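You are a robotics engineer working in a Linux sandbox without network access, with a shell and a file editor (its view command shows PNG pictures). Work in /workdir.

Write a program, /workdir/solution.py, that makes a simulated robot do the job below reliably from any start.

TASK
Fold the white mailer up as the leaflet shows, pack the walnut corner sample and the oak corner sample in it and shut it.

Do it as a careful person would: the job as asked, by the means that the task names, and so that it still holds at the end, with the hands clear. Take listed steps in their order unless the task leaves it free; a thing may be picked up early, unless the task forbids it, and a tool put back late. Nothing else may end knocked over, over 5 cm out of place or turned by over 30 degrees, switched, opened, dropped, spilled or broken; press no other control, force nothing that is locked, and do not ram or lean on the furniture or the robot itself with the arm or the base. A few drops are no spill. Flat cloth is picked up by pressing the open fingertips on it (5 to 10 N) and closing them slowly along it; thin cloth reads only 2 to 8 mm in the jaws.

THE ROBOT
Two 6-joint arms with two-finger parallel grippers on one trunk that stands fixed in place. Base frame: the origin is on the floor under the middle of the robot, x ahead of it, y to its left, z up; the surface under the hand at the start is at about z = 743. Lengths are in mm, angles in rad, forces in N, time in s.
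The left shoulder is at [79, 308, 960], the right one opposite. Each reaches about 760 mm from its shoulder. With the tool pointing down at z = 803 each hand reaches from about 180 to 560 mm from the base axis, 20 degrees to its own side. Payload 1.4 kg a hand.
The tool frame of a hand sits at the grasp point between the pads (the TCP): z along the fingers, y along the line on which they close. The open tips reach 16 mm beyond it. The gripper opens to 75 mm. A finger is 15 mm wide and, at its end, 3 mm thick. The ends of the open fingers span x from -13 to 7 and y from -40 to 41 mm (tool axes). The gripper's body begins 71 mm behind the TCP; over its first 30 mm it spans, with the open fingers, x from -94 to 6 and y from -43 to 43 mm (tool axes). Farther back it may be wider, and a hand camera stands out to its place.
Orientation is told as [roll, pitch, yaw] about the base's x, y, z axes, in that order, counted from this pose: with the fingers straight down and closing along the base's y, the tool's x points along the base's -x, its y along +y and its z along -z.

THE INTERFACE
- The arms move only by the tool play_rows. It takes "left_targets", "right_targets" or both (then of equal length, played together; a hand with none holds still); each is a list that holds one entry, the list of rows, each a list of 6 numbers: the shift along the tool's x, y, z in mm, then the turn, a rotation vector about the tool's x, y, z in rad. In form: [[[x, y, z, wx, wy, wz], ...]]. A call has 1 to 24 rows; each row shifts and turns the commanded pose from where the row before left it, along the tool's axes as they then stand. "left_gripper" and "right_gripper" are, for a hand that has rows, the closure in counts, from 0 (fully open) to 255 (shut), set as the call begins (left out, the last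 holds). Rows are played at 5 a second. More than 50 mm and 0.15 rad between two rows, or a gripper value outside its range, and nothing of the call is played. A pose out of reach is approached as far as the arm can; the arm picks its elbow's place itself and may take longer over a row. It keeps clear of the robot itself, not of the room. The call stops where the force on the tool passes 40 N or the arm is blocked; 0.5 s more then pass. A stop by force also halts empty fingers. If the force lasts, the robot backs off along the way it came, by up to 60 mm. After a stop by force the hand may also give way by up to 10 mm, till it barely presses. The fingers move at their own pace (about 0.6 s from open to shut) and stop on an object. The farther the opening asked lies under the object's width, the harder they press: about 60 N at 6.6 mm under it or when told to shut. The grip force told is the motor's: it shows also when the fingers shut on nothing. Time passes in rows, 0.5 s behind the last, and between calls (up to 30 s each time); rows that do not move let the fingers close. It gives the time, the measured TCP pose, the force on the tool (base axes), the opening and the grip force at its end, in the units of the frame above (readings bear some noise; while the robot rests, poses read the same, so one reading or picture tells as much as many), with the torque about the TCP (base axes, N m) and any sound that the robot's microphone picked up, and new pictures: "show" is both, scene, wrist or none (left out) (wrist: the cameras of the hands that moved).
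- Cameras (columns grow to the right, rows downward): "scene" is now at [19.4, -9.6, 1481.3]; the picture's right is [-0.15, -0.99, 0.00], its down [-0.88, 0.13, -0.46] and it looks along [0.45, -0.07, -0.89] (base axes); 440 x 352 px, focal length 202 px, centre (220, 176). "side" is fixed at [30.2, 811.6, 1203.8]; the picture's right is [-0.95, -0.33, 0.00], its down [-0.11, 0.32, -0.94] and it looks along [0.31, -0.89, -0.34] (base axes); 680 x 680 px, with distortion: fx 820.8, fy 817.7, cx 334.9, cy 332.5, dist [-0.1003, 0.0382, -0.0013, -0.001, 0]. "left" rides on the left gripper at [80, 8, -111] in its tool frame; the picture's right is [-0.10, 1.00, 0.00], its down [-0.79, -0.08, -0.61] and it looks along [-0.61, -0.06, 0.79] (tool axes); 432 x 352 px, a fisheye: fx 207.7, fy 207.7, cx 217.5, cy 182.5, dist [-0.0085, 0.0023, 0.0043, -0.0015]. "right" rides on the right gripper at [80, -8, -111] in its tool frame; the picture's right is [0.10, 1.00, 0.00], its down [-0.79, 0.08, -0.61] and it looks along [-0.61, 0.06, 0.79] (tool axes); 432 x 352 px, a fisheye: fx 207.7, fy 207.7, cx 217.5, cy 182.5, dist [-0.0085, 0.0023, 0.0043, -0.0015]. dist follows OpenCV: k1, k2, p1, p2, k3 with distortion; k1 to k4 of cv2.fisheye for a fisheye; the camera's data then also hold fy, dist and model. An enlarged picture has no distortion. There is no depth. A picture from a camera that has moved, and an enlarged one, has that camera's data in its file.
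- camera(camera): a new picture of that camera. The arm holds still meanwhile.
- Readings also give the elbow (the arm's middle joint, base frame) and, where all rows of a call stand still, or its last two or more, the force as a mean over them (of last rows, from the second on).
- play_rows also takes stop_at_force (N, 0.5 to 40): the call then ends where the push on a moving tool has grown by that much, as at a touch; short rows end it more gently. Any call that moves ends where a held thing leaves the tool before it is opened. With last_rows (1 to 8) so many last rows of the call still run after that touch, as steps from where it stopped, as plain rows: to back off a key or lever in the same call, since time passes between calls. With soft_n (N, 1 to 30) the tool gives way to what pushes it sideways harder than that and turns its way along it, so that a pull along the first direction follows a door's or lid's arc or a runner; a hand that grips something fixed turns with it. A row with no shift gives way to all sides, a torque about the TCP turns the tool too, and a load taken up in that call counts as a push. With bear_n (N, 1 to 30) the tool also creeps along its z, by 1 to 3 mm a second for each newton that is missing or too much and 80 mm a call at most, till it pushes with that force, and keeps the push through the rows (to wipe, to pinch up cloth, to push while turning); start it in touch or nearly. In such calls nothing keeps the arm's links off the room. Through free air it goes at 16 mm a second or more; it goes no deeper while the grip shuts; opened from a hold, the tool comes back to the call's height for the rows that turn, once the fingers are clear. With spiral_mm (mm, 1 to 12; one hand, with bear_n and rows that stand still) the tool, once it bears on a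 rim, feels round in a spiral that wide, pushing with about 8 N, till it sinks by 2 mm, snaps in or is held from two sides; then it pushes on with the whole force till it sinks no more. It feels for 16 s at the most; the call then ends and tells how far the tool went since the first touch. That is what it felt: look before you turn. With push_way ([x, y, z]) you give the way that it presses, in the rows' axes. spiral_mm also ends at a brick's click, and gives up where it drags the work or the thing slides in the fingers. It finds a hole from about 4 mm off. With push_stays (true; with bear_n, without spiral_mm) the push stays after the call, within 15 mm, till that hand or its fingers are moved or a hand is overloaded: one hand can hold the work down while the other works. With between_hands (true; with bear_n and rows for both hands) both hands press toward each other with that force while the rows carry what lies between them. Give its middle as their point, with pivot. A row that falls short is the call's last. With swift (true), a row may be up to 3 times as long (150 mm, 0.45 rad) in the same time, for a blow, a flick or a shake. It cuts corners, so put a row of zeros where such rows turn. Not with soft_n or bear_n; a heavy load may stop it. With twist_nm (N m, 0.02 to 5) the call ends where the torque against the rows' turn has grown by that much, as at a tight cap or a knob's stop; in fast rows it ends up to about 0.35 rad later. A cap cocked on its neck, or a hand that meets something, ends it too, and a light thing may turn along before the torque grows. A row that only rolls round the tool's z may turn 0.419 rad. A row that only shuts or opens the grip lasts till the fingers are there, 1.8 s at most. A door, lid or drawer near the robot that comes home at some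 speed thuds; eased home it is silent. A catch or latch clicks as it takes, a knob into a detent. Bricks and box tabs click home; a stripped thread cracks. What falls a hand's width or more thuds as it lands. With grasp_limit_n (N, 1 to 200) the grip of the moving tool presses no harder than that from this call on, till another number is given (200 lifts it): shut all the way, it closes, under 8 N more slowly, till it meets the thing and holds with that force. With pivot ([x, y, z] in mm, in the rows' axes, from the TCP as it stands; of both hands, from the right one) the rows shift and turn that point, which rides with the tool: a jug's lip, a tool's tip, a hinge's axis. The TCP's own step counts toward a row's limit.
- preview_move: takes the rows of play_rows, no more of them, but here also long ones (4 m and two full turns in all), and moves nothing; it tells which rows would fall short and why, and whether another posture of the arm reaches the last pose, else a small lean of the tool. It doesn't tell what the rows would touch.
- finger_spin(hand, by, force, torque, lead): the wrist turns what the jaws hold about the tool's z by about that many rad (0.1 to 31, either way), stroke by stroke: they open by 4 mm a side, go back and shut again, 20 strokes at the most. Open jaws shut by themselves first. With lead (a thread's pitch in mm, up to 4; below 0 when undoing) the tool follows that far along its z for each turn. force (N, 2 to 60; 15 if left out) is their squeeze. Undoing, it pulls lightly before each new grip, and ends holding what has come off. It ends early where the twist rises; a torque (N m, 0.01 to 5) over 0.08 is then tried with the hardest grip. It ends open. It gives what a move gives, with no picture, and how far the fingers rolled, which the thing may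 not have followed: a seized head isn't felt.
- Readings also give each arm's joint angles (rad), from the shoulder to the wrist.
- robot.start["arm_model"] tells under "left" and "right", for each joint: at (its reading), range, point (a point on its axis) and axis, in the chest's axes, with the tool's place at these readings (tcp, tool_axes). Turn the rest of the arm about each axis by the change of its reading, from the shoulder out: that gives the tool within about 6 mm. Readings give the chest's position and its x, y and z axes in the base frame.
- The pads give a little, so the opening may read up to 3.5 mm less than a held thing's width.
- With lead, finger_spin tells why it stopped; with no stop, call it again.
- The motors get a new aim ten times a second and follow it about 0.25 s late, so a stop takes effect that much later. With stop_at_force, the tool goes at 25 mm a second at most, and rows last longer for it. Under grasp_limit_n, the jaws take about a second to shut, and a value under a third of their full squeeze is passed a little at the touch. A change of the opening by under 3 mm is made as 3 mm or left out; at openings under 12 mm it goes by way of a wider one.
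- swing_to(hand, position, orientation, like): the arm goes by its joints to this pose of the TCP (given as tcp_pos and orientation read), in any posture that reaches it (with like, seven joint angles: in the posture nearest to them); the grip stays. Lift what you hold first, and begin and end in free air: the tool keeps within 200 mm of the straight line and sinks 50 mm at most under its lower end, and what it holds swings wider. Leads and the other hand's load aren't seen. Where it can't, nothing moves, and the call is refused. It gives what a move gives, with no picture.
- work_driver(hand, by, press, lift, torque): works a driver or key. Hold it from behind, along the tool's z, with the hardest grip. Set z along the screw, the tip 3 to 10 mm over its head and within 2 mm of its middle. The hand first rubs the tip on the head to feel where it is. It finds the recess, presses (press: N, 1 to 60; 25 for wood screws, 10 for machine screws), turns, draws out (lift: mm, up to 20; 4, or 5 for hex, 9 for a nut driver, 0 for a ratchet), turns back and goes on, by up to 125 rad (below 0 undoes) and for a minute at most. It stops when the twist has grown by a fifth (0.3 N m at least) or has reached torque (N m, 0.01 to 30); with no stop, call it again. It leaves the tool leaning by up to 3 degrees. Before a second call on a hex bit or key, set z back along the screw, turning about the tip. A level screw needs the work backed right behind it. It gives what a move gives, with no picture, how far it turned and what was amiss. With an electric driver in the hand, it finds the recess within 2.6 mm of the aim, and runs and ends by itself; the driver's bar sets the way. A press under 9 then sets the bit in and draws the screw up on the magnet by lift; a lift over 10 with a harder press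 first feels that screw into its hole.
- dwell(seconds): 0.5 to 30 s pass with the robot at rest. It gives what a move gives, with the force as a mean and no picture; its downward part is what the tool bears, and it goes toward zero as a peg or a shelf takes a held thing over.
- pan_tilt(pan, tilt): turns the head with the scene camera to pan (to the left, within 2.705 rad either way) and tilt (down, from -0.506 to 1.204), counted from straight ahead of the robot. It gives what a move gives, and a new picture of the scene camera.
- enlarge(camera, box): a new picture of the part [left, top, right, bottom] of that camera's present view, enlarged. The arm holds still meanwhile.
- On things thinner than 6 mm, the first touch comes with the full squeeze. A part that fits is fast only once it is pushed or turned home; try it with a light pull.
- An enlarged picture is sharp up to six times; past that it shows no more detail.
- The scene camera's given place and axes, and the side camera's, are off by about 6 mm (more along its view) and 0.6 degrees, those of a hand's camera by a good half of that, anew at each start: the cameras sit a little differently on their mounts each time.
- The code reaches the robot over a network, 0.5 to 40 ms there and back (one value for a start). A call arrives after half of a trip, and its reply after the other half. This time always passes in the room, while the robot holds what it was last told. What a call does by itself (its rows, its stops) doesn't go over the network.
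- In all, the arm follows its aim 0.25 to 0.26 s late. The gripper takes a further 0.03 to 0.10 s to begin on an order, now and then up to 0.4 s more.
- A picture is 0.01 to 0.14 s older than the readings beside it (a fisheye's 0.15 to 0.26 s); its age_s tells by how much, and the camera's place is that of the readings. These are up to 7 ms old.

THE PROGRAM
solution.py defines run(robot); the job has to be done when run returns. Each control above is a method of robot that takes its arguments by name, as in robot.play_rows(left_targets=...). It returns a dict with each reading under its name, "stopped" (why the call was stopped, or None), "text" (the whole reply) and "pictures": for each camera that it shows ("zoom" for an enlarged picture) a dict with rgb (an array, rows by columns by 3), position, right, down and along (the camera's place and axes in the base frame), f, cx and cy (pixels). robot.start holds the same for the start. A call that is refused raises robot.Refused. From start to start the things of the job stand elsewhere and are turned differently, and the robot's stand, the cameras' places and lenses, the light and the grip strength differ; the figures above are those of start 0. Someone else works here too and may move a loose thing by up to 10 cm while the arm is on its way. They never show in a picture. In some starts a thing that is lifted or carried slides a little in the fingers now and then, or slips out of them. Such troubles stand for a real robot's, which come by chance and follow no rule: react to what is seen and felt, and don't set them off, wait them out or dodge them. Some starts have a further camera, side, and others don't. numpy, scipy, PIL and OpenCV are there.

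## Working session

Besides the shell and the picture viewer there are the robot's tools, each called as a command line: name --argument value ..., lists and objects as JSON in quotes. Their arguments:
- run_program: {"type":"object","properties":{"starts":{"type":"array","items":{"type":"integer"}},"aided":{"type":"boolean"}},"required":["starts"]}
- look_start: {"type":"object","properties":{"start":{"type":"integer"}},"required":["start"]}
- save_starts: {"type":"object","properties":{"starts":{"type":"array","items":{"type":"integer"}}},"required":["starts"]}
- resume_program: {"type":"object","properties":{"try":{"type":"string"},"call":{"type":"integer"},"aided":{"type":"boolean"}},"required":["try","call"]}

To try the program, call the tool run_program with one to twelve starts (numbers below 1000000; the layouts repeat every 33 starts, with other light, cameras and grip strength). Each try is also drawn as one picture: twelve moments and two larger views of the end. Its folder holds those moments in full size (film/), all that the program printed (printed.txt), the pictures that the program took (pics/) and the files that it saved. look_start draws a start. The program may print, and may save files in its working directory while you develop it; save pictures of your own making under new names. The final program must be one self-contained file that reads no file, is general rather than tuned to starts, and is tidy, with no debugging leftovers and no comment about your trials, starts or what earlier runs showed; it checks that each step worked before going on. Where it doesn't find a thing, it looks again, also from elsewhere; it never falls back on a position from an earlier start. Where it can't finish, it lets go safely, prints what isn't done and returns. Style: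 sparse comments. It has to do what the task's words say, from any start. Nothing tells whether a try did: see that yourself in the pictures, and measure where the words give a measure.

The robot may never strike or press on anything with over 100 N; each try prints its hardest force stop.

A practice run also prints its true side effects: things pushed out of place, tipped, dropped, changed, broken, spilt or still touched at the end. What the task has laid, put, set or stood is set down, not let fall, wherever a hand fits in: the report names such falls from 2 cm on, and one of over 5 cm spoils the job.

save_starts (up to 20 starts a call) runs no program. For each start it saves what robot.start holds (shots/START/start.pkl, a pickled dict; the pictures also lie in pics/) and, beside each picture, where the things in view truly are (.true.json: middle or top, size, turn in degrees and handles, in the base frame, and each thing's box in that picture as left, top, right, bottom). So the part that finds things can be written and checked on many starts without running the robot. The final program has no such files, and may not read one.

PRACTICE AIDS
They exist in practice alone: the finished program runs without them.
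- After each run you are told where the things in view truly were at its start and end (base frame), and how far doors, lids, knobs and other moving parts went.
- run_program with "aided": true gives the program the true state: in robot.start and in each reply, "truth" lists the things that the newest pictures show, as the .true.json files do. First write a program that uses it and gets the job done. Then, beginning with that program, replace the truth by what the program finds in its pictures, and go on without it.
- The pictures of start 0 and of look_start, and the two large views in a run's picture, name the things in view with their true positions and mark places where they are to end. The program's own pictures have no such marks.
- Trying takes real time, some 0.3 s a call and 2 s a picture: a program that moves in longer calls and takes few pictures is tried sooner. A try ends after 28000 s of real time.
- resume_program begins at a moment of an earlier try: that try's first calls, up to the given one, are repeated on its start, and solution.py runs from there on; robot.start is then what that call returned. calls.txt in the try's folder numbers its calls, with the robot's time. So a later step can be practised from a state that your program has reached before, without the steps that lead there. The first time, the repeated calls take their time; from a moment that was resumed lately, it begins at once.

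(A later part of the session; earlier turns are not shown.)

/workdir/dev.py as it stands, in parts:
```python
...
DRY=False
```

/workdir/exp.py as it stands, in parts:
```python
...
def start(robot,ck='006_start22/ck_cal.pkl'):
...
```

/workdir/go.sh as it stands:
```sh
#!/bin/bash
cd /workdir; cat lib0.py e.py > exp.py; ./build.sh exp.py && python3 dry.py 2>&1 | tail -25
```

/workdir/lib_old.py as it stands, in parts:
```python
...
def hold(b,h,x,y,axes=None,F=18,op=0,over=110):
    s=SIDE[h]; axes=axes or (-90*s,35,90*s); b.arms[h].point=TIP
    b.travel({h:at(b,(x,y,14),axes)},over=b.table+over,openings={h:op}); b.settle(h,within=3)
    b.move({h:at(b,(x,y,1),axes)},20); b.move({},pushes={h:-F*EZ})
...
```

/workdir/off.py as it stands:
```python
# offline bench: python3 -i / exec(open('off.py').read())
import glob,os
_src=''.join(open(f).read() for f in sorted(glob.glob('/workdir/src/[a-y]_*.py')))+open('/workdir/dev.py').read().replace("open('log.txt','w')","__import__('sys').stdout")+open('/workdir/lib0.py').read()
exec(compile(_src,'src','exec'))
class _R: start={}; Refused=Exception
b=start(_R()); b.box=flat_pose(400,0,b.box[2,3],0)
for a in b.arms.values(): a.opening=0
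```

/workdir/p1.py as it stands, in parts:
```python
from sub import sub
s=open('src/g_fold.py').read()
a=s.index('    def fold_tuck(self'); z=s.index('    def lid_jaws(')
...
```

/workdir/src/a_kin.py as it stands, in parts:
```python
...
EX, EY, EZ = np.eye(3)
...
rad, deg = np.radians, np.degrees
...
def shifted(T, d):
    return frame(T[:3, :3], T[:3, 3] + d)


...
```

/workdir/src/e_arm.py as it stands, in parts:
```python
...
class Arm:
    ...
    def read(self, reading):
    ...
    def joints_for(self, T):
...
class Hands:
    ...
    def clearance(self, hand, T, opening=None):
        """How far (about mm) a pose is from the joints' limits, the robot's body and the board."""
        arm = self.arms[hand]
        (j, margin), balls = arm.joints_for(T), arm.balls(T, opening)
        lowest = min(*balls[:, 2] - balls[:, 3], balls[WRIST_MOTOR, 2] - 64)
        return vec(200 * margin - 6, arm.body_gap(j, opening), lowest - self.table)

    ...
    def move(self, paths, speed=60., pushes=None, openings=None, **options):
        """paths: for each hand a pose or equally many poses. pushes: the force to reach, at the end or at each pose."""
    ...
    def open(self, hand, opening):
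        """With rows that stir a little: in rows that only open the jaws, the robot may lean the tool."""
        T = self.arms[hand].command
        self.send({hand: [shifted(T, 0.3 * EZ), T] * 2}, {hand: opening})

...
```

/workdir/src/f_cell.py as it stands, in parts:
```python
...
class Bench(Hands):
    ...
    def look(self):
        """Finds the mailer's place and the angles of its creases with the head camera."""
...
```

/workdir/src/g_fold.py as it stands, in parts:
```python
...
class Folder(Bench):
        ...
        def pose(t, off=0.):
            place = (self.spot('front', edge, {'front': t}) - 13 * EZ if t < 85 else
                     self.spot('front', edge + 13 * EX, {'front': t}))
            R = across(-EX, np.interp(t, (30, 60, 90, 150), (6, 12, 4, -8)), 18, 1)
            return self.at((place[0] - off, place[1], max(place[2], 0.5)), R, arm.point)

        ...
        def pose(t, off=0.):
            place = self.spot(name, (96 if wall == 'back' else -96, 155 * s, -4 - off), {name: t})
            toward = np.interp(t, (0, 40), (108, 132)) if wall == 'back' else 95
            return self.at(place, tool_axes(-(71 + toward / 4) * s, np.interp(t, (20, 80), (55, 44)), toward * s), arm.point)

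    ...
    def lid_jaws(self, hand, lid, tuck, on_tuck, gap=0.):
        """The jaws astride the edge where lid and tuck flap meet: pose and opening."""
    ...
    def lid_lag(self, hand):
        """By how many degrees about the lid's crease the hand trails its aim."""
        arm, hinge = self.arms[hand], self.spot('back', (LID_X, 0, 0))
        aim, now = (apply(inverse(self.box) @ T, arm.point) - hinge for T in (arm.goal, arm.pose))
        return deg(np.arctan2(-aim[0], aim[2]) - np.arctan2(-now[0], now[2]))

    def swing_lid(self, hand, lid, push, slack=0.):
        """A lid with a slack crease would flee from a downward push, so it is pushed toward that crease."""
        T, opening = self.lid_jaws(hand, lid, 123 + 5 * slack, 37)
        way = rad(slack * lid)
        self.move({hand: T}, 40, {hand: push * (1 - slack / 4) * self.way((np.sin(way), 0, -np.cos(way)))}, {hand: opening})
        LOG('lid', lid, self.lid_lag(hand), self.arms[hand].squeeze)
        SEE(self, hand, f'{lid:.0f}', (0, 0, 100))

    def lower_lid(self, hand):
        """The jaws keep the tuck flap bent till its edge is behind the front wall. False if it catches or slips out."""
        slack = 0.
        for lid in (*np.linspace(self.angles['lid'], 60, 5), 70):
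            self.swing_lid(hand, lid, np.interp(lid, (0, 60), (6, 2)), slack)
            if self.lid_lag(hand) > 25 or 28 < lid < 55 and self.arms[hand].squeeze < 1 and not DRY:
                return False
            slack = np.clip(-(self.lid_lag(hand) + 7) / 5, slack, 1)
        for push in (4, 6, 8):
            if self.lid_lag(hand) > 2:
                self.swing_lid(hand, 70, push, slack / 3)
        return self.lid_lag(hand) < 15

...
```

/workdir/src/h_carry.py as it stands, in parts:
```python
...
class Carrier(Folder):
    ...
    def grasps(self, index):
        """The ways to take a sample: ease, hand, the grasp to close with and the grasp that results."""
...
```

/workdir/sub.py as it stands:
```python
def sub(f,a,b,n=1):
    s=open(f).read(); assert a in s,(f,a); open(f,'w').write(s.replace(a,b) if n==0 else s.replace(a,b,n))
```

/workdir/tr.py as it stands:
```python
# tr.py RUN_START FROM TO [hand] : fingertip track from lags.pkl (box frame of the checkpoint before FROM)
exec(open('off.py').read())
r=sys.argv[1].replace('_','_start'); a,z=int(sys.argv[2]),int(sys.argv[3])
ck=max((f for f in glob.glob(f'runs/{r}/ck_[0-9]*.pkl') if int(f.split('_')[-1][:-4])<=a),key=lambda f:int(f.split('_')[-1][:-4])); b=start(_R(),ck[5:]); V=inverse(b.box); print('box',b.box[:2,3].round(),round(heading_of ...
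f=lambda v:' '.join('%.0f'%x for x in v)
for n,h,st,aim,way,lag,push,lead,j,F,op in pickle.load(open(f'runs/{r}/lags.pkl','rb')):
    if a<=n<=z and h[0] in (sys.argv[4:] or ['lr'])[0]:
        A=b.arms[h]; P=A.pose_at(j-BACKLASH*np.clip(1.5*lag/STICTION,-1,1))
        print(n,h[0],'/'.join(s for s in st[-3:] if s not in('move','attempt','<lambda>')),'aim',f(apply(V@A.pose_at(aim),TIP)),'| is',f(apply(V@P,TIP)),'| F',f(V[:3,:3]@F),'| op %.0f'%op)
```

```bash
cd /workdir && for r in 132; do grep -v -E "twist|look|\] lid" runs/${r}_start19/log.txt | cut -c1-130 | head -16; done; cat src/e_arm.py
```

```text
[901] box 0 0 0 t0 lid -1 tuck 50 edge 70 193
[901] STAGE shut the lid
[922] alone box 0 -1 1 t0 lid 10 tuck 98 edge 46 191 | pads 11 173, 12 171, g 50.2
[927] on box 1 -2 1 t0 lid 11 tuck 98 edge 46 191 | pads -3 175, 49 173, g 1.2
[932] 8 box 7 -12 2 t0 lid 23 tuck 108 edge 23 183 | pads -2 161, 32 159, g 2.7
[934] 21 box 7 -12 2 t0 lid 31 tuck 114 edge 7 175 | pads -11 150, 20 153, g 1.8
[936] 34 box 7 -12 2 t0 lid 41 tuck 106 edge -11 161 | pads -29 135, 4 144, g 1.7
[938] 47 box 9 -12 2 t0 lid 52 tuck 102 edge -26 143 | pads -11 129, -43 115, g 1.6
[940] 60 box 21 -12 1 t0 lid 64 tuck 92 edge -30 119 | pads -16 111, -44 91, g 0.8
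[942] 70 box 23 -12 1 t0 lid 75 tuck 84 edge -37 95 | pads -26 91, -51 66, g 0.4
[944] 74 box 27 -12 1 t0 lid 77 tuck 65 edge -35 89 | pads -25 87, -56 66, g 0.2
[946] 77 box 27 -12 1 t0 lid 81 tuck 65 edge -36 79 | pads -30 79, -68 62, g 0.8
[948] 80 box 27 -12 1 t0 lid 84 tuck 65 edge -37 73 | pads -29 73, -75 60, g 0.4
[950] 84 box 27 -12 1 t0 lid 86 tuck 59 edge -37 71 | pads -29 69, -80 62, g 0.2
[952] 90 box 27 -12 1 t0 lid 87 tuck 51 edge -38 67 | pads -30 66, -81 63, g 0.1
[954] home box 27 -12 1 t0 lid 87 tuck 48 edge -38 67 | pads -30 65, -82 63, g 0.0
STICTION = vec(5.5, 24, 15, 12, 14, 12) / 1000
BACKLASH = vec(2.9, 1.5, 0.7, 1.6, 2.1, 1.5) / 1000
SAG = vec(0, 0, 0, 3.5, 2, 0) / 1000
STIFFNESS = vec(80, 80, 80, 10, 10, 10) * 1000
# Spread of the base's shift and turn, the joints' zeros, the camera's shift and turn, and the fading shift (mm, mrad).
SPREAD = vec(15, 15, 15, 12, 12, 12, 10, 15, 15, 60, 60, 60, 3, 3, 3, 5, 5, 5, 4, 4, 5, 25)
UNDOING = np.array([(0.22, 0, 0), (0, -0.17, -0.044), (-0.05, 0, 0)])
TIP = vec(0, 0, 16)
WRIST_MOTOR = 13
NO_PUSH, NO_LOAD = np.zeros(3), np.zeros((0, 3))
SLAB = (vec(-200, -470, 822), vec(160, 470, 895))


def slab_distance(points):
    return np.linalg.norm(np.maximum(0, np.maximum(SLAB[0] - points, points - SLAB[1])), axis=-1)


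def gap(a, b):
    """Least distance between two sets of balls."""
    return (np.linalg.norm(a[:, None, :3] - b[None, :, :3], axis=2) - a[:, None, 3] - b[None, :, 3]).min()


def span(A, B):
    D = inverse(A) @ B
    return max(np.linalg.norm(apply(D, TIP) - TIP), 130 * np.linalg.norm(turn_vector(D[:3, :3])))


def divided(path, step):
    return [blend(A, B, t, TIP) for A, B in zip(path, path[1:])
            for t in np.linspace(0, 1, 2 + int(span(A, B) / step))[1:]]


def shortfall(reply):
    """By how much (about mm) a row fell short."""
    return max([0] + [max(float(mm), 10 * float(angle))
                      for mm, angle in re.findall(r'short by ([\d.]+) mm and ([\d.]+) rad', reply['text'])])


def hand_skin(opening):
    """Points on the fingers and on the palm, in the tool's axes."""
    points = [(x, y, z) for x in np.linspace(-94, 8, 9) for y in np.linspace(-43, 43, 8) for z in (-69, -86)]
    for back in range(0, 81, 10):
        thick, wide = np.interp(back, (0, 30, 75), (2.3, 7.5, 28)), np.interp(back, (0, 55), (7, 57))
        points += [(x, s * (opening / 2 + y), 16 - back) for x in np.linspace(-wide, 6, 2 + back // 15)
                   for y in (0, thick) for s in (1, -1)]
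    return np.array(points)


def arm_balls(hand, T, j, opening):
    """The hand without its fingertips and the forearm, as rows of x, y, z and radius."""
    wide = max(33., opening / 2 + 12)
    palm = [(x, y, -76, 12) for x in (-6, -44, -82) for y in (-wide, 0, wide)]
    balls = np.array(palm + [(-44, 0, -120, 34), (-44, 0, -166, 38), (40, 0, -115, 8), (87, 0, -115, 20)])
    _, joints, axes = chain(hand, j)
    arm = [joints[4] + 58 * axes[4]] + [joints[3] + t * (joints[2] - joints[3]) for t in np.linspace(0, 1, 6)]
    return np.r_[np.c_[apply(T, balls[:, :3]), balls[:, 3]], np.c_[arm, [38] * 7]]


class Arm:
    """One arm: its readings, its calibration and the aim that it was last given."""

    def __init__(self, hand, reading):
        self.hand = hand
        self.errors = np.zeros(len(SPREAD))
        self.command = self.pose_in(reading)
        self.mount = None
        self.read(reading)
        self.aim, self.lead, self.push = self.joints.copy(), np.zeros(6), NO_PUSH
        self.point, self.way, self.friction = TIP, np.zeros(6), np.array([STICTION, STICTION])

    def pose_in(self, reading):
        R = Rotation.from_euler('xyz', reading[self.hand + '_orientation']).as_matrix() @ DOWN
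        return frame(R, reading[self.hand + '_tcp_pos'])

    def read(self, reading):
        self.raw = self.pose_in(reading)
        self.joints = solve_joints(self.hand, self.raw)[0]
        self.opening = reading[self.hand + '_opening']
        self.squeeze = reading[self.hand + '_grasp_force']
        self.force = vec(*reading[self.hand + '_force'])
        self.lag = solve_joints(self.hand, self.command)[0] - self.joints
        self.links = self.joints - BACKLASH * np.clip(1.5 * self.lag / STICTION, -1, 1)

    def base(self, errors):
        shoulder = vec(60, 300 * SIDE[self.hand], 960)
        return nudge(frame(None, shoulder), errors[:6]) @ frame(None, -shoulder)

    def joint_errors(self, j, errors):
        """The joints' zeros, their sag, and a shift that undoes the zeros' effect but fades as the arm stretches."""
        T, points, axes = chain(self.hand, j)
        lever = np.sum(np.cross(apply(T, (-44, 0, -110)) - points, -EZ) * axes, 1)
        J = np.r_[np.cross(axes, T[:3, 3] - points).T, axes.T] + 1e-6 * np.eye(6)
        step = np.linalg.solve(J, np.r_[UNDOING @ errors[9:12] + errors[18:21], 0, 0, 0])
        step /= max(1, 1000 * np.abs(step).max() / max(40, 120 + errors[21]))
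        return errors[6:12] / 1000 + SAG * np.tanh(lever / 15) + step

    def pose_at(self, j, errors=None):
        errors = self.errors if errors is None else errors
        return self.base(errors) @ forward(self.hand, j + self.joint_errors(j, errors))

    def joints_for(self, T):
        true, margin = solve_joints(self.hand, inverse(self.base(self.errors)) @ T)
        j = true
        for _ in range(8):
            j, last = true - self.joint_errors(np.maximum(j, LOW), self.errors), j
            if np.abs(j - last).max() < 0.002:
                break
        return j, min((j - LOW).min(), (HIGH - j).min(), margin + 0.12)

    @property
    def pose(self):
        return self.pose_at(self.links)

    @property
    def goal(self):
        return self.pose_at(self.aim)

    @property
    def camera(self):
        return nudge(self.pose @ self.mount, self.errors[12:18])

    def balls(self, T, opening=None):
        base = self.base(self.errors)
        T = inverse(base) @ T
        balls = arm_balls(self.hand, T, solve_joints(self.hand, T)[0], self.opening if opening is None else opening)
        return np.c_[apply(base, balls[:, :3]), balls[:, 3]]

    def body_gap(self, j, opening=None):
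        """The room that is left before the robot's guard stops the arm short of its body."""
        balls = arm_balls(self.hand, forward(self.hand, j), j, self.opening if opening is None else opening)
        return (slab_distance(balls[:, :3]) - balls[:, 3]).min() - 22

    def parts(self):
        """The arm as it stands, as sets of balls whose hulls cover it."""
        skin, balls = hand_skin(self.opening), self.balls(self.pose)
        hand = np.c_[apply(self.pose, skin), np.zeros(len(skin))]
        joints = np.c_[apply(self.base(self.errors), chain(self.hand, self.joints)[1]), [48] * 6]
        fingers = [hand[(skin[:, 2] > -68) & (s * skin[:, 1] >= 0)] for s in (1, -1)]
        rod = np.c_[balls[[9, 12], :3], (8, 8)]
        return fingers + [hand[skin[:, 2] < -68], rod, balls[12:13], balls[9:11], balls[[10, 13]], balls[[10, 14]],
                          joints[1:3], joints[2:4]]

    def calibrate(self, views):
        """views: link angles with the camera pose that was seen there. Returns each view's miss in mm."""
        def misses(errors):
            out = []
            for j, camera in views:
                T = self.pose_at(j, errors)
                D = inverse(T) @ camera @ inverse(nudge(self.mount, errors[12:18]))
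                out.append(np.r_[D[:3, 3], 200 * turn_vector(D[:3, :3])])
            return np.array(out)
        for loss in ('soft_l1', 'cauchy'):
            self.errors = least_squares(lambda e: np.r_[misses(e).ravel() / 0.7, e / SPREAD], self.errors,
                                        loss=loss, f_scale=3, x_scale=SPREAD, max_nfev=20).x
        return np.linalg.norm(misses(self.errors), axis=1)

    def commanded(self):
        """The pose to ask for so that the soft joints reach the aim and give the push."""
        T, points, axes = chain(self.hand, self.aim)
        give = np.cross(axes, apply(T, self.point) - points) / STIFFNESS[:, None]
        for slant in (0, 0.05, 0.1, 0.15, 0.2):
            push = self.push + slant * max(0, -self.push[2]) * EX
            j = np.clip(self.aim + self.lead + give @ push, LOW + 0.005, HIGH - 0.005)
            if self.push[2] > -2 or self.body_gap(j) > -3:
                break
        return forward(self.hand, j)

    def sliding_lag(self, way):
        return np.where(way > 0, self.friction[0], -self.friction[1])

    def step_to(self, T, push):
        j = self.joints_for(T)[0]
        d = j - self.aim
        full = self.sliding_lag(d) + np.sign(d) * BACKLASH
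        self.lead += (full - self.lead) * np.minimum(np.abs(d) / 0.003, 1)
        self.aim, self.push = j, push
        self.way = np.where(np.abs(d) > 0.003, np.sign(d), 0)
        return self.commanded()

    def learn_friction(self):
        for row, way in enumerate((1, -1)):
            seen = np.clip(way * self.lag, 0.2 * STICTION, 1.7 * STICTION)
            self.friction[row] += 0.4 * (seen - self.friction[row]) * (self.way == way)

    def trim(self):
        """Moves the few joints that bring the fingertip home best, and lets the others stick."""
        T, points, axes = chain(self.hand, self.joints)
        J = np.cross(axes, apply(T, TIP) - points).T
        miss = apply(self.goal, TIP) - apply(self.pose, TIP)
        options = []
        for n in (1, 2, 3):
            for used in map(list, itertools.combinations(range(5), n)):
                d = np.zeros(6)
                d[used] = np.linalg.solve(J[:, used].T @ J[:, used] + 900 * np.eye(n), J[:, used].T @ miss)
                doubt = np.where(d * self.way > 0, 0.002, 0.003)[used] * np.linalg.norm(J[:, used], axis=0)
                skew = 60 * axes.T @ (self.links + d - self.aim)
                options.append((np.sum((J @ d - miss) ** 2) + np.sum(doubt ** 2) + np.sum(skew ** 2), d))
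        d = min(options, key=lambda o: o[0])[1]
        lag = np.sign(d) * np.maximum(np.abs(self.sliding_lag(d)), np.minimum(np.sign(d) * self.lag, 2 * STICTION))
        self.lead, self.way = self.joints + d + lag - self.aim, np.sign(d)
        return self.commanded()


class Hands:
    """Moves both arms along paths of true tool poses."""

    def __init__(self, robot):
        self.robot = robot
        self.arms = {hand: Arm(hand, robot.start) for hand in SIDE}
        self.heard = ''
        self.load = NO_LOAD
        self.astray = set()
        self.table = 750.

    def clearance(self, hand, T, opening=None):
        """How far (about mm) a pose is from the joints' limits, the robot's body and the board."""
        arm = self.arms[hand]
        (j, margin), balls = arm.joints_for(T), arm.balls(T, opening)
        lowest = min(*balls[:, 2] - balls[:, 3], balls[WRIST_MOTOR, 2] - 64)
        return vec(200 * margin - 6, arm.body_gap(j, opening), lowest - self.table)

    def room(self, hand, T, opening=None):
        return self.clearance(hand, T, opening).min()

    def reachable(self, hand, T, any_posture=True):
        """The pose itself, or the nearest one that the arm can take with its working point in the same place."""
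        arm = self.arms[hand]
        if self.room(hand, T) > 2:
            return T

        def misses(j):
            P = arm.pose_at(j)
            D = inverse(T) @ P
            return np.r_[3 * (apply(D, arm.point) - arm.point), turn_vector(D[:3, :3]) * (30, 15, 30),
                         np.minimum(self.clearance(hand, P)[1:] - 4, 0)]
        low, high = LOW + 0.045, HIGH - 0.045
        fits = [least_squares(misses, np.clip(j, low + 0.01, high - 0.01), bounds=(low, high), max_nfev=25, ftol=1e-3)
                for j in [arm.joints_for(T)[0]] * any_posture + [arm.aim]]
        best = min(fits, key=lambda fit: fit.cost)
        RELAXED(self, hand, T, arm.pose_at(best.x))
        if best.cost > 60 and not DRY:
            raise Trouble(f'a place is out of the {hand} hand\'s reach')
        return arm.pose_at(best.x)

    def take(self, reply):
        if 'left_tcp_pos' in reply:
            for arm in self.arms.values():
                arm.read(reply)
        self.heard += ' '.join(line for line in reply['text'].split('\n') if 'click' in line or 'thud' in line)
        return reply

    def within_row_limits(self, poses):
        fine = {hand: [self.arms[hand].command] for hand in poses}
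        for group in zip(*poses.values()):
            starts = [fine[hand][-1] for hand in poses]
            steps = [inverse(A) @ B for A, B in zip(starts, group)]
            n = 1 + int(max(max(np.linalg.norm(D[:3, 3]) / 48, np.linalg.norm(turn_vector(D[:3, :3])) / 0.145)
                            for D in steps))
            for hand, A, B in zip(poses, starts, group):
                fine[hand] += [blend(A, B, (i + 1) / n, np.zeros(3)) for i in range(n)]
        return fine

    def send(self, poses, openings=None, **options):
        for hand, mm in (openings or {}).items():
            options[hand + '_gripper'] = int(np.clip(round(255 * (1 - mm / 75)), 0, 255))
        while True:
            fine = self.within_row_limits(poses)
            for hand, path in fine.items():
                steps = [inverse(A) @ B for A, B in zip(path, path[1:25])]
                options[hand + '_targets'] = [[np.r_[D[:3, 3], turn_vector(D[:3, :3])].tolist() for D in steps]]
            reply = self.robot.play_rows(**options)
            stop, done = reply['stopped'] or '', len(steps)
            wanted = {hand: [arm.command] for hand, arm in self.arms.items()}
            for hand, arm in self.arms.items():
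                arm.command = arm.pose_in(reply) if stop else fine[hand][done] if hand in fine else arm.command
            self.take(reply)
            self.astray = set() if stop else self.astray | set(fine) if shortfall(reply) else self.astray
            # Card that only brushes both fingers counts as held, and its leaving ends the call.
            if 'left the tool' in stop and not len(self.load):
                done = min(done, max(1, int(re.search(r'row (\d+)', stop + ' row 1').group(1)) - 1))
                left = {hand: path[done:done + 1] + path[done:] for hand, path in fine.items()}
                poses = {hand: left.get(hand) or wanted[hand] * max(map(len, left.values())) for hand in SIDE}
            elif stop or shortfall(reply) > 1.5:
                for arm in self.arms.values():
                    arm.aim, arm.lead, arm.push = arm.joints.copy(), np.zeros(6), NO_PUSH
                raise Trouble('a move was cut short')
            else:
                poses = {hand: path[done + 1:] for hand, path in fine.items()}
                if not any(poses.values()):
                    return reply

    def renew_command(self, hand):
        """A row that fell short leaves the command unknown; a swing on the spot sets it anew."""
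        arm = self.arms[hand]
        angles = Rotation.from_matrix(arm.command[:3, :3] @ DOWN).as_euler('xyz')
        try:
            self.take(self.robot.swing_to(hand=hand, position=arm.command[:3, 3].tolist(), orientation=angles.tolist()))
            self.astray.discard(hand)
        except self.robot.Refused as e:
            LOG('REFUSED', e)

    def move(self, paths, speed=60., pushes=None, openings=None, **options):
        """paths: for each hand a pose or equally many poses. pushes: the force to reach, at the end or at each pose."""
        pushes = pushes or {}
        paths = {h: [self.arms[h].goal] + (list(p) if np.ndim(p) == 3 else [p]) for h, p in paths.items()}
        count = max([2] + [len(p) for p in paths.values()])
        for hand in {**(openings or {}), **pushes}:
            paths.setdefault(hand, [self.arms[hand].goal] * count)
        marks = []
        for k in range(count - 1):
            length = max(span(p[k], p[k + 1]) for p in paths.values())
            n = max(int(np.ceil(length / (speed / 5) - 0.01)), 3 if pushes and count == 2 else 1)
            marks += [(k, (i + 1) / n) for i in range(n)]
        poses = {}
        for hand, p in paths.items():
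            arm = self.arms[hand]
            path = (self.reachable(hand, blend(p[k], p[k + 1], t, TIP), False) for k, t in marks)
            push = np.asarray(pushes.get(hand, arm.push), float)
            push = np.r_[[arm.push], push] if push.ndim == 2 else np.linspace(arm.push, push, count)
            poses[hand] = [arm.step_to(T, (1 - t) * push[k] + t * push[k + 1]) for T, (k, t) in zip(path, marks)]
        return self.send(poses, openings, **options)

    def settle(self, *hands, within=1.5, tries=4):
        """In free air: brings the fingertips to their aim."""
        self.send({h: [self.arms[h].command] for h in hands})
        for _ in range(tries):
            for h in hands:
                self.arms[h].learn_friction()
            hands = [h for h in hands if self.miss(h) > within]
            if not hands:
                break
            self.send({h: [self.arms[h].trim()] * 2 for h in hands})

    def miss(self, hand):
        arm = self.arms[hand]
        return np.linalg.norm(apply(arm.pose, TIP) - apply(arm.goal, TIP))

    def grip(self, hand, opening, force):
        return self.send({hand: [self.arms[hand].command] * 2}, {hand: opening}, grasp_limit_n=force)

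    def open(self, hand, opening):
        """With rows that stir a little: in rows that only open the jaws, the robot may lean the tool."""
        T = self.arms[hand].command
        self.send({hand: [shifted(T, 0.3 * EZ), T] * 2}, {hand: opening})

    def obstacles(self):
        return np.zeros((1, 3))

    def crowding(self, hand, poses, opening, things):
        """How much a path comes too near to the things, the other arm and the arm's own limits."""
        arm, other = self.arms[hand], self.arms[OTHER[hand]]
        skin, beside, total = np.r_[hand_skin(opening), self.load], other.balls(other.goal), 0.
        for T in poses:
            balls = arm.balls(T, opening)
            body = np.r_[np.c_[apply(T, skin), np.zeros(len(skin))], balls[9:]]
            free = (things.query(body[:, :3], distance_upper_bound=60)[0] - body[:, 3]).min()
            total += max(0, 14 - free) ** 2 + max(0, 32 - gap(balls, beside)) ** 2 + 4 * max(0, 4 - self.room(hand, T, opening)) ** 2
        return total

    def travel(self, hand, B, over=0., opening=None, speed=200., check=None):
        """Through free air: up to the height `over`, across by the clearest of several detours, and down."""
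        arm, things = self.arms[hand], cKDTree(self.obstacles())
        A, opening = arm.goal, arm.opening if opening is None else opening
        B = self.reachable(hand, B)
        if arm.push.any():
            self.move({}, pushes={hand: NO_PUSH})
        A1, B1 = (self.reachable(hand, shifted(T, EZ * max(0., over - apply(T, TIP)[2]))) for T in (A, B))
        detours = itertools.product((0, -30, -70, 40), SIDE[hand] * vec(0, 60, 140), (0, 40, 100))
        options = []
        for detour in sorted(detours, key=np.linalg.norm):
            A2, B2 = shifted(A1, detour), shifted(B1, detour)
            ja, jb = arm.joints_for(A2)[0], arm.joints_for(B2)[0]
            across = []
            for t in np.linspace(0, 1, 7):
                T = arm.pose_at(ja + t * (jb - ja))
                straight = frame(T[:3, :3], (1 - t) * A2[:3, 3] + t * B2[:3, 3])
                across.append(straight if arm.joints_for(straight)[1] > 0 else T)
            for path in ([A1, *across[1:-1], B1], [A1, *across, B1]):
                cost = self.crowding(hand, divided(path, 18), min(opening, arm.opening), things)
                options.append((cost + 0.3 * np.linalg.norm(detour), path))
            if min(cost for cost, _ in options) < 0.3 * np.linalg.norm(detour) + 10:
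                break
        cost, path = min(options, key=lambda o: o[0])
        if cost > 150: LOG('CROWDED', hand, cost, [f.name for f in traceback.extract_stack()[-4:-1]])
        if span(A, A1) > 1:
            self.move({hand: A1}, speed / 2)
        narrower = {hand: opening} if opening < arm.opening - 3 else None
        self.move({hand: path[1:]}, speed, openings=narrower, grasp_limit_n=200)
        if hand in self.astray:
            self.renew_command(hand)
        if opening > arm.opening + 3:
            self.open(hand, opening)
        if check:
            check()
        if span(B1, B) > 1:
            self.move({hand: B}, speed / 2)
```

```bash
cd /workdir && python3 - <<'E'
from sub import sub
sub('src/g_fold.py','''        slack = 0.
        for lid in (*np.linspace(self.angles['lid'], 60, 5), 70):
            self.swing_lid(hand, lid, np.interp(lid, (0, 60), (6, 2)), slack)
            if self.lid_lag(hand) > 25 or 28 < lid < 55 and self.arms[hand].squeeze < 1 and not DRY:
                return False
            slack = np.clip(-(self.lid_lag(hand) + 7) / 5, slack, 1)
''','''        begin, tuck = self.angles['lid'], 123
        self.swing_lid(hand, begin, 5.5)
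        if self.lid_lag(hand) < -9:
            # A slack lid runs ahead, which shifts the mailer and calls for a tighter hold.
            self.angles.update(lid=begin - self.lid_lag(hand), tuck=115)
            self.look()
            tuck = 130
        for lid in (*np.linspace(begin, 60, 5)[1:], 70):
            self.swing_lid(hand, lid, np.interp(lid, (0, 60), (6, 2)), tuck)
            if self.lid_lag(hand) > 25 or 28 < lid < 55 and self.arms[hand].squeeze < 1 and not DRY:
                return False
''')
sub('src/g_fold.py','''    def swing_lid(self, hand, lid, push, slack=0.):
        """A lid with a slack crease would flee from a downward push, so it is pushed toward that crease."""
        T, opening = self.lid_jaws(hand, lid, 123 + 5 * slack, 37)
        way = rad(slack * lid)
        self.move({hand: T}, 40, {hand: push * (1 - slack / 4) * self.way((np.sin(way), 0, -np.cos(way)))}, {hand: opening})
''','''    def swing_lid(self, hand, lid, push, tuck=123):
        T, opening = self.lid_jaws(hand, lid, tuck, 37)
        self.move({hand: T}, 40, {hand: -push * EZ}, {hand: opening})
''')
sub('src/g_fold.py','self.swing_lid(hand, 70, push, slack / 3)','self.swing_lid(hand, 70, push, tuck)')
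E
cp e_lid.py e.py; ./go.sh
```

```text
CMD slab 21 left ['run:2517', 'full:2475', 'fold_up:2223', 'until:2020', 'attempt:2005', 'lock_left:2180', 'roll_side:1521']
TIGHT ['close_lid:2257', 'pinch_tuck:1613', 'pinch:1439'] left relax [-2. -4.  1.] gap 261 [ 68.  73. 223.]
dry ok
```

resume_program --try "128_start19" --call 900 --aided true

```text
start 19: the program ran to its end; ended at 1612 s after 64 calls; force stops 0; side effects: none; picture: runs/133_start19/film.png
truly, at the start (base frame, mm): white mailer middle [346.0, 83.0, 746.0], turned -81.0 degrees; walnut corner sample middle [447.0, 436.0, 754.0], turned 119.0 degrees; white mailer inside top [350.0, 84.0, 747.0], turned -81.0 degrees; oak corner sample middle [484.0, -266.0, 754.0], turned -152.0 degrees; white mailer left inner wall middle [313.0, 290.0, 746.0], turned to -0.0 degrees (shut 90.0, open 0.0); white mailer left wall top middle [318.0, 256.0, 746.0], turned to -0.0 degrees (shut 90.0, open 0.0); white mailer left outer wall middle [324.0, 221.0, 746.0], turned to 0.0 degrees (shut 90.0, open 0.0); white mailer left back ear middle [420.0, 232.0, 746.0], turned to 0.0 degrees (shut 90.0, open 0.0); white mailer right front ear middle [272.0, -65.0, 746.0], turned to -0.0 degrees (shut 90.0, open 0.0); white mailer left front ear middle [229.0, 201.0, 746.0], turned to -0.0 degrees (shut 90.0, open 0.0); white mailer left lid wing middle [521.0, 233.0, 746.0], turned to 0.0 degrees (shut 90.0, open 0.0); white mailer right wall top middle [374.0, -90.0, 746.0], turned to -0.0 degrees (shut 90.0, open 0.0); white mailer right outer wall middle [369.0, -55.0, 746.0], turned to 0.0 degrees (shut 90.0, open 0.0); white mailer right inner wall middle [380.0, -123.0, 746.0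], turned to -0.0 degrees (shut 90.0, open 0.0); white mailer back wall middle [443.0, 99.0, 746.0], turned to 0.0 degrees (shut 90.0, open 0.0); white mailer front wall middle [250.0, 67.0, 746.0], turned to 0.0 degrees (shut 90.0, open 0.0)
truly, at the end (base frame, mm): white mailer middle [438.0, 64.0, 746.0], turned -81.0 degrees; walnut corner sample middle [434.0, 36.0, 757.0], turned 99.0 degrees; oak corner sample middle [436.0, 79.0, 757.0], turned -82.0 degrees; shirt mount middle [249.0, 733.0, 743.0], turned -83.0 degrees; white mailer left wall top middle [421.0, 168.0, 809.0], turned to 92.4 degrees (shut 90.0, open 0.0); white mailer right wall top middle [454.0, -39.0, 809.0], turned to 91.5 degrees (shut 90.0, open 0.0); white mailer left outer wall middle [420.0, 172.0, 778.0], turned to 89.6 degrees (shut 90.0, open 0.0); white mailer left lid wing middle [422.0, 160.0, 783.0], turned to 89.9 degrees (shut 90.0, open 0.0); white mailer right outer wall middle [455.0, -43.0, 778.0], turned to 89.6 degrees (shut 90.0, open 0.0)
truly, parts that move: white mailer left inner wall turns from 90 (shut) to 0 (open) degrees: -0 at the start, -0 to 86.9 on the way, 86.9 at the end; white mailer left wall top turns from 90 (shut) to 0 (open) degrees: -0 at the start, -0 to 92.5 on the way, 92.4 at the end; white mailer left outer wall turns from 90 (shut) to 0 (open) degrees: 0 at the start, 0 to 90.4 on the way, 89.6 at the end; white mailer left back ear turns from 90 (shut) to 0 (open) degrees: 0 at the start, 0 to 0 on the way, 0 at the end; white mailer right front ear turns from 90 (shut) to 0 (open) degrees: -0 at the start, -0 to -0 on the way, -0 at the end; white mailer left front ear turns from 90 (shut) to 0 (open) degrees: -0 at the start, -0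 to -0 on the way, -0 at the end; white mailer left lid wing turns from 90 (shut) to 0 (open) degrees: 0 at the start, 0 to 90 on the way, 89.9 at the end; white mailer right wall top turns from 90 (shut) to 0 (open) degrees: -0 at the start, -0 to 91.6 on the way, 91.5 at the end
```

```bash
cd /workdir && for r in 133; do grep -v -E "twist|\] lid" runs/${r}_start19/log.txt | cut -c1-130 | head -20; done; grep -n -E "^\[(5[0-9]|6[0-8])\]" runs/122_start27/log.txt | cut -c1-200; cat t4.py; cat dry.py
```

```text
[901] box 0 0 0 t0 lid -1 tuck 50 edge 70 193
[901] STAGE shut the lid
[908] look (-0,0,-0) q89
[920] look (3,0,2) q84 Rwing=91
[921] alone box 1 -1 0 t0 lid 10 tuck 97 edge 45 191 | pads 10 171, 10 173, g 50.1
[926] on box 1 -1 0 t0 lid 11 tuck 98 edge 46 191 | pads -3 175, 48 173, g 2.0
[931] 9 box 7 -12 1 t0 lid 24 tuck 111 edge 22 182 | pads -1 160, 31 158, g 3.3
[932] look (7,-11,1) q86 lid=24 tuck=25 Rwing=95 !tuck=111
[934] 21 box 1 -0 -0 t0 lid 35 tuck 114 edge -6 170 | pads -22 145, 10 146, g 3.4
[936] 34 box 1 -0 -0 t0 lid 47 tuck 114 edge -27 153 | pads -37 125, -6 132, g 4.5
[938] 47 box 1 -0 -0 t0 lid 58 tuck 114 edge -43 133 | pads -18 116, -48 104, g 3.8
[940] 60 box 3 -2 -0 t0 lid 73 tuck 109 edge -55 101 | pads -29 92, -56 75, g 4.0
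[942] 70 box 14 -4 -0 t0 lid 78 tuck 99 edge -47 91 | pads -30 85, -52 63, g 0.2
[944] 74 box 14 -4 -0 t0 lid 78 tuck 99 edge -47 91 | pads -26 85, -57 64, g 1.2
[946] 77 box 14 -4 -0 t0 lid 79 tuck 98 edge -48 87 | pads -26 83, -64 65, g 1.3
[948] 80 box 14 -4 -0 t0 lid 83 tuck 96 edge -49 77 | pads -27 74, -73 61, g 0.4
[950] 84 box 14 -4 -0 t0 lid 86 tuck 94 edge -51 71 | pads -26 69, -78 62, g 0.2
[952] 90 box 14 -4 -0 t0 lid 91 tuck 89 edge -51 59 | pads -27 60, -78 56, g 0.6
[954] home box 14 -4 -0 t0 lid 91 tuck 88 edge -51 59 | pads -29 58, -81 55, g 0.6
[960] look (13,-3,-0) q89 Lwing=68 !Lwing=90
3:[51] cal right [2.2 0.7 0.7 0.3 1.3 0.9 0.8 0.9 0.6 1. ] [ -2.4  -4.8   1.2   0.8  -8.   16.5  10.7   2.3   9.   19.9 -41.8  -4.3   2.    1.2  -1.6  -0.2  -1.3  -2.   -0.3  -0.6  -0.    0. ]
4:[54] sample [ 287.7 -317.9  752.9] 17.5 0.7 0.96
5:[55] sample [660.1 201.7 752.9] -69.25 0.72 0.97
6:[55] goal [350. -70.] -8.0 9.85 104.16
7:[55] STAGE put the samples aside
8:[55] shift right [ 287.7 -317.9] [ 285. -515.] 45.92
9:[62] sample [ 239.6 -342.2  752.9] -158.0 0.32 0.72
10:[67] sample [ 224.7 -290.1  752.9] 13.75 0.78 0.97
11:[68] sample [660.1 201.7 752.9] -69.25 0.73 0.97
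12:[68] STAGE put the samples aside
13:[68] shift right [ 224.7 -290.1] [ 270. -500.] 15.75
14:[68] RELAXED right [-0. 34.  0.] ['shift_sample', 'pick', 'reach', 'travel']
import os,sys,copy,multiprocessing as mp,io,time
os.environ['OMP_NUM_THREADS']='1'
exec(open('off.py').read())
from PIL import Image
DRY=True; cv2.setNumThreads(0)
rows=pickle.load(open('lay.pkl','rb'))
def _send(s,poses,openings=None,**k):
    for h,P in poses.items(): a=s.arms[h]; a.command=P[-1]; a.joints=a.links=a.aim.copy()
    for h,o in (openings or {}).items(): s.arms[h].opening=o if o!=35 else 60
    return {'left_grasp_force':0,'right_grasp_force':0,'text':'','stopped':None}
Hands.send=_send; Hands.settle=Job.check_hold=Job.find_samples=Job.find_blank=Job.tune_arms=Job.hand_view=lambda *a,**k:None
Job.lying_near=lambda s,p,c,pose,r:pose; Arm.camera=None
def one(k):
    global LOG
    out=[]; LOG=lambda *a:out.append(' '.join(str(np.round(x).astype(int) if isinstance(x,(np.ndarray,float,np.floating)) else x) for x in a)) if a[0] not in('STAGE','picked','slid') else None
    st=pickle.load(open(f'shots/{k}/start.pkl','rb')); T=rows[k]
    class Rb: start=st; camera=lambda s,camera:st
    c=Job(Rb()); m=T['white mailer']; c.box=flat_pose(*m['centre'],m['yaw']+90); c.table=m['centre'][2]-1.5; b0=c.box
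    P=lambda t:flat_pose(*t['centre'][:2],c.table,t['yaw']+90)
    B=P(T['packing work board']) if 'packing work board' in T else c.box@flat_pose(115,-100,-1.5,0) if k!=21 else flat_pose(600,200,c.table,35)
    # synthetic overview with the arms at rest
    c.middle_y=c.box[1,3]; c.rest(); pic=dict(c.overview()); pic.update(right=(0,-1,0),down=(-np.sin(1.05),0,-np.cos(1.05)),along=(np.cos(1.05),0,-np.sin(1.05))); c.scene=pic; im=np.zeros((352,440,3),'f')+(120,90,60); V=inverse(c.head)
    def poly(p,col): cv2.fillPoly(im,[np.int32(16*to_pixels(pic,apply(V,p)))],col,shift=4)
    poly(apply(B,rectangle((-262,-522),(262,522))),(58,88,72)); poly(apply(B,[(72,-95,0),(72,-515,0),(207,-515,265),(207,-95,265)]),(170,170,170))
    for p in PANELS.values(): poly(apply(c.box,p[3]),(200,200,200))
    pic['rgb']=np.float32(im); c.survey()
    c.samples=[flat_pose(*T[n+' corner sample']['centre'][:2],c.table,T[n+' corner sample']['yaw']) for n in('walnut','oak')]; s0=list(c.samples); t=time.time()
    try:
        c.arrange(); s1=list(c.samples)
        c.angles.update({n:90 for n in c.angles if n not in('lid','tuck')}); c.fill()
    except Trouble as e: out.append('FAIL '+str(e)); s1=list(c.samples)
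    im=np.full(c.plan.shape+(3,),255,'uint8'); im[c.off_board<0]=(190,230,190); im[c.off_stand<0]=(120,120,255)
    im[c.plan.filled([apply(c.box,z) for z in LOW_ZONES])>0]//=np.uint8([1,1,2]); im[c.blank_cover(c.box)>0]=170; im[np.abs(c.plan.distance(c.blank_cover(b0))+2)<4]=0
    im[c.plan.filled([apply(s,SAMPLE_OUTLINE) for s in s0])>0]=(255,160,160); im[c.plan.filled([apply(s,SAMPLE_OUTLINE) for s in s1])>0]=(200,0,0)
    im=im[::-1,::-1][35:-25,50:-30].copy(); cv2.putText(im,str(k),(2,14),0,.5,(0,0,0))
    return f'{k} {time.time()-t:.0f}s '+'; '.join(out).replace('left','L').replace('right','R'),im
K=eval(sys.argv[1])
with mp.Pool() as pool: res=pool.map(one,K,1)
for r in res: print(re.sub(r' +',' ',r[0])[:420])
ims=[r[1] for r in res]; ims+=[0*ims[0]]*(-len(ims)%6)
Image.fromarray(np.vstack([np.hstack(ims[i:i+6]) for i in range(0,len(ims),6)])).save('m.png')
# dry run of solution.py: ideal arms, prints tight spots
import sys,traceback
src=open('/workdir/solution.py').read().replace("open('log.txt','w')","open('/dev/null','w')")
exec(compile(src,'/workdir/solution.py','exec'))
DRY=True
class _R: start={'pictures':{}}; Refused=Exception; dwell=lambda *a,**k:{}
LOG=lambda *a:print(*a) if a[0] in('CROWDED','TROUBLE','CRASH','GAVE UP') else None
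SNAP=TRACK=CHECK=lambda *a,**k:None
TRUE=ANG=lambda *a,**k:''
def _send(s,poses,openings=None,**k):
    for h,P in poses.items():
        a=s.arms[h]; B=a.balls(a.pose_at(solve_joints(h,P[-1])[0])); d=(slab_distance(B[:,:3])-B[:,3]).min()
        if d<22: print('CMD slab %.0f'%d,h,[f'{f.name}:{f.lineno}' for f in traceback.extract_stack()[1:-3]])
    for h,P in poses.items(): a=s.arms[h]; a.command=P[-1]; a.joints=a.links=a.aim.copy()
    for h,o in (openings or {}).items(): s.arms[h].opening=o if o!=35 else 60
    return {'left_grasp_force':0,'right_grasp_force':0,'text':'','stopped':None}
Hands.send=_send; Hands.settle=lambda *a,**k:None
_re=Hands.reachable; _seen=[]
def re_(s,h,T,*k):
    P=_re(s,h,T,*k); _seen.append((h,deg(turn_vector((inverse(T)@P)[:3,:3])),P)); return P
Hands.reachable=re_
_move=Hands.move
def mv(s,*a,**k):
    _seen.clear(); g0={h:s.arms[h].goal for h in SIDE}; out=_move(s,*a,**k)
    P={h:[T for g,_,T in _seen if g==h] for h in SIDE}; n=max(map(len,P.values()))
    g=min(gap(*[s.arms[h].balls(P[h][i] if P[h] else g0[h]) for h in SIDE]) for i in range(n))
    h,w,T=max(_seen,key=lambda x:np.linalg.norm(x[1]))
    if np.linalg.norm(w)>4 or g<30: print('TIGHT',[f'{f.name}:{f.lineno}' for f in traceback.extract_stack()[1:-1]][-3:],h,'relax',w.round(),'gap %.0f'%g,apply(inverse(s.box)@T,TIP).round())
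    if len(sys.argv)>1:
        key='>'.join(f.name for f in traceback.extract_stack()[1:-1] if f.name not in('until','<lambda>','fold_up','<module>','full','reach','stroke'))
        for h in SIDE:
            for T in P[h]:
                for x in touch(s,h,T,s.arms[h].opening,lim=LIM).replace(' ear','ear').split():
                    k,d=x.split(':')
                    if re.search(PAT,k) and int(d)<HITS.setdefault((key,h),{}).get(k,99): HITS[key,h][k]=int(d)
    return out
HITS={}; LIM=10; PAT='(palm|neck|cam|arm)/|/(lid|tuck|.wing)'
Hands.move=mv
if len(sys.argv)>1:
    b=start(_R(),sys.argv[1]+'.pkl'); exec(sys.argv[2])
    for k,v in HITS.items(): print(*k,' '.join(f'{a}:{d}' for a,d in v.items()))
else: run(_R())
print('dry ok')
```

```bash
cd /workdir && cat off.py; cat > t.py <<'E'
exec(open('off.py').read())
class _R: start={'pictures':{}}; Refused=Exception
DRY=True
b=start(_R(),'122_start27/ck_68.pkl')
i=int(np.argmin([p[1,3] for p in b.samples])); pose=b.samples[i]
for e,h,G,H in b.grasps(i)[:8]:
    T=pose@G; print(round(e,1),h,'body',round(deg(np.arctan2(-T[1,0],-T[0,0]))),'z',T[:3,2].round(2),*[b.clearance(h,shifted(T,z*EZ),62).round() for z in (0,28,50,100)],b.arms[h].joints_for(T)[0].round(2))
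E
python3 t.py; python3 tr.py 122_27 55 73 r | cut -c1-150
```

```text
# offline bench: python3 -i / exec(open('off.py').read())
import glob,os
_src=''.join(open(f).read() for f in sorted(glob.glob('/workdir/src/[a-y]_*.py')))+open('/workdir/dev.py').read().replace("open('log.txt','w')","__import__('sys').stdout")+open('/workdir/lib0.py').read()
exec(compile(_src,'src','exec'))
class _R: start={}; Refused=Exception
b=start(_R()); b.box=flat_pose(400,0,b.box[2,3],0)
for a in b.arms.values(): a.opening=0
-8.5 right body 14 z [ 0.5  0.1 -0.9] [ -3. -42.  53.] [ 10. -42.  81.] [ 23. -42. 103.] [ 57. -12. 153.] [-0.2 -0.2  3.  -0.2  0.3 -0.4]
-23.1 right body -4 z [ 0.5 -0.  -0.9] [ -8. -42.  53.] [  5. -42.  81.] [ 18. -42. 103.] [ 53. -11. 153.] [-0.1 -0.2  3.1 -0.3  0.1 -0. ]
-26.5 right body -42 z [ 0.5 -0.5 -0.7] [ -2. -56.  15.] [  9. -40.  43.] [ 20. -42.  65.] [ 51. -42. 115.] [ 0.9 -0.1  3.   0.2 -0.7  1.6]
-27.2 right body -42 z [ 0.4 -0.3 -0.9] [ -4. -42.  53.] [ 10. -42.  81.] [ 24. -42. 103.] [ 59.  -6. 153.] [ 0.4 -0.3  3.   0.1 -0.4  1.1]
-27.7 right body -20 z [ 0.5 -0.2 -0.9] [ -5. -42.  53.] [  8. -42.  81.] [ 21. -42. 103.] [ 55. -10. 153.] [-0.  -0.2  3.  -0.2 -0.1  0.3]
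-28.0 right body 32 z [ 0.6  0.4 -0.7] [-12. -37.  15.] [ -1. -36.  43.] [ 11. -42.  65.] [ 43. -42. 115.] [-0.7 -0.   3.1 -0.3  0.8 -1. ]
-29.4 right body 32 z [ 0.6  0.4 -0.7] [ -7. -33.  15.] [  3. -36.  43.] [ 14. -42.  65.] [ 45. -42. 115.] [-0.5  0.   3.1 -0.4  0.7 -0.9]
-31.9 right body -132 z [-0.1 -0.1 -1. ] [-11. -31.  81.] [-11. -32. 109.] [-11. -28. 131.] [-11.  22. 181.] [-0.3  0.   2.8  0.4 -0.   2.1]
box [347. -37.] 1
56 r reach/travel aim -93 -279 93 | is -99 -279 87 | F -1 0 3 | op 0
57 r reach/travel/grip aim -93 -279 93 | is -93 -281 86 | F -0 -1 2 | op 62
59 r reach/travel aim -93 -279 49 | is -100 -278 45 | F -0 -2 2 | op 62
60 r pick/reach/settle aim -93 -279 49 | is -95 -279 44 | F -1 -1 3 | op 62
61 r pick/reach/settle aim -93 -279 49 | is -93 -279 48 | F -0 -2 -3 | op 62
62 r shift_sample/pick/hand_view aim -93 -279 49 | is -93 -279 48 | F 2 -2 -3 | op 62
63 r shift_sample/lift_off aim -93 -279 49 | is -93 -279 48 | F 1 -2 -2 | op 62
64 r shift_sample/lift_off aim -93 -279 109 | is -86 -279 109 | F -1 -2 -3 | op 62
65 r rest/travel aim -105 -429 215 | is -100 -429 212 | F -2 4 -4 | op 62
69 r reach/travel aim -111 -276 93 | is -113 -275 92 | F 0 -0 2 | op 62
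71 r reach/travel aim -111 -276 52 | is -116 -275 52 | F 0 -0 2 | op 62
72 r pick/reach/settle aim -111 -276 52 | is -112 -275 51 | F -0 1 2 | op 62
73 r shift_sample/pick/hand_view aim -111 -276 52 | is -112 -275 51 | F -1 -1 2 | op 62
```

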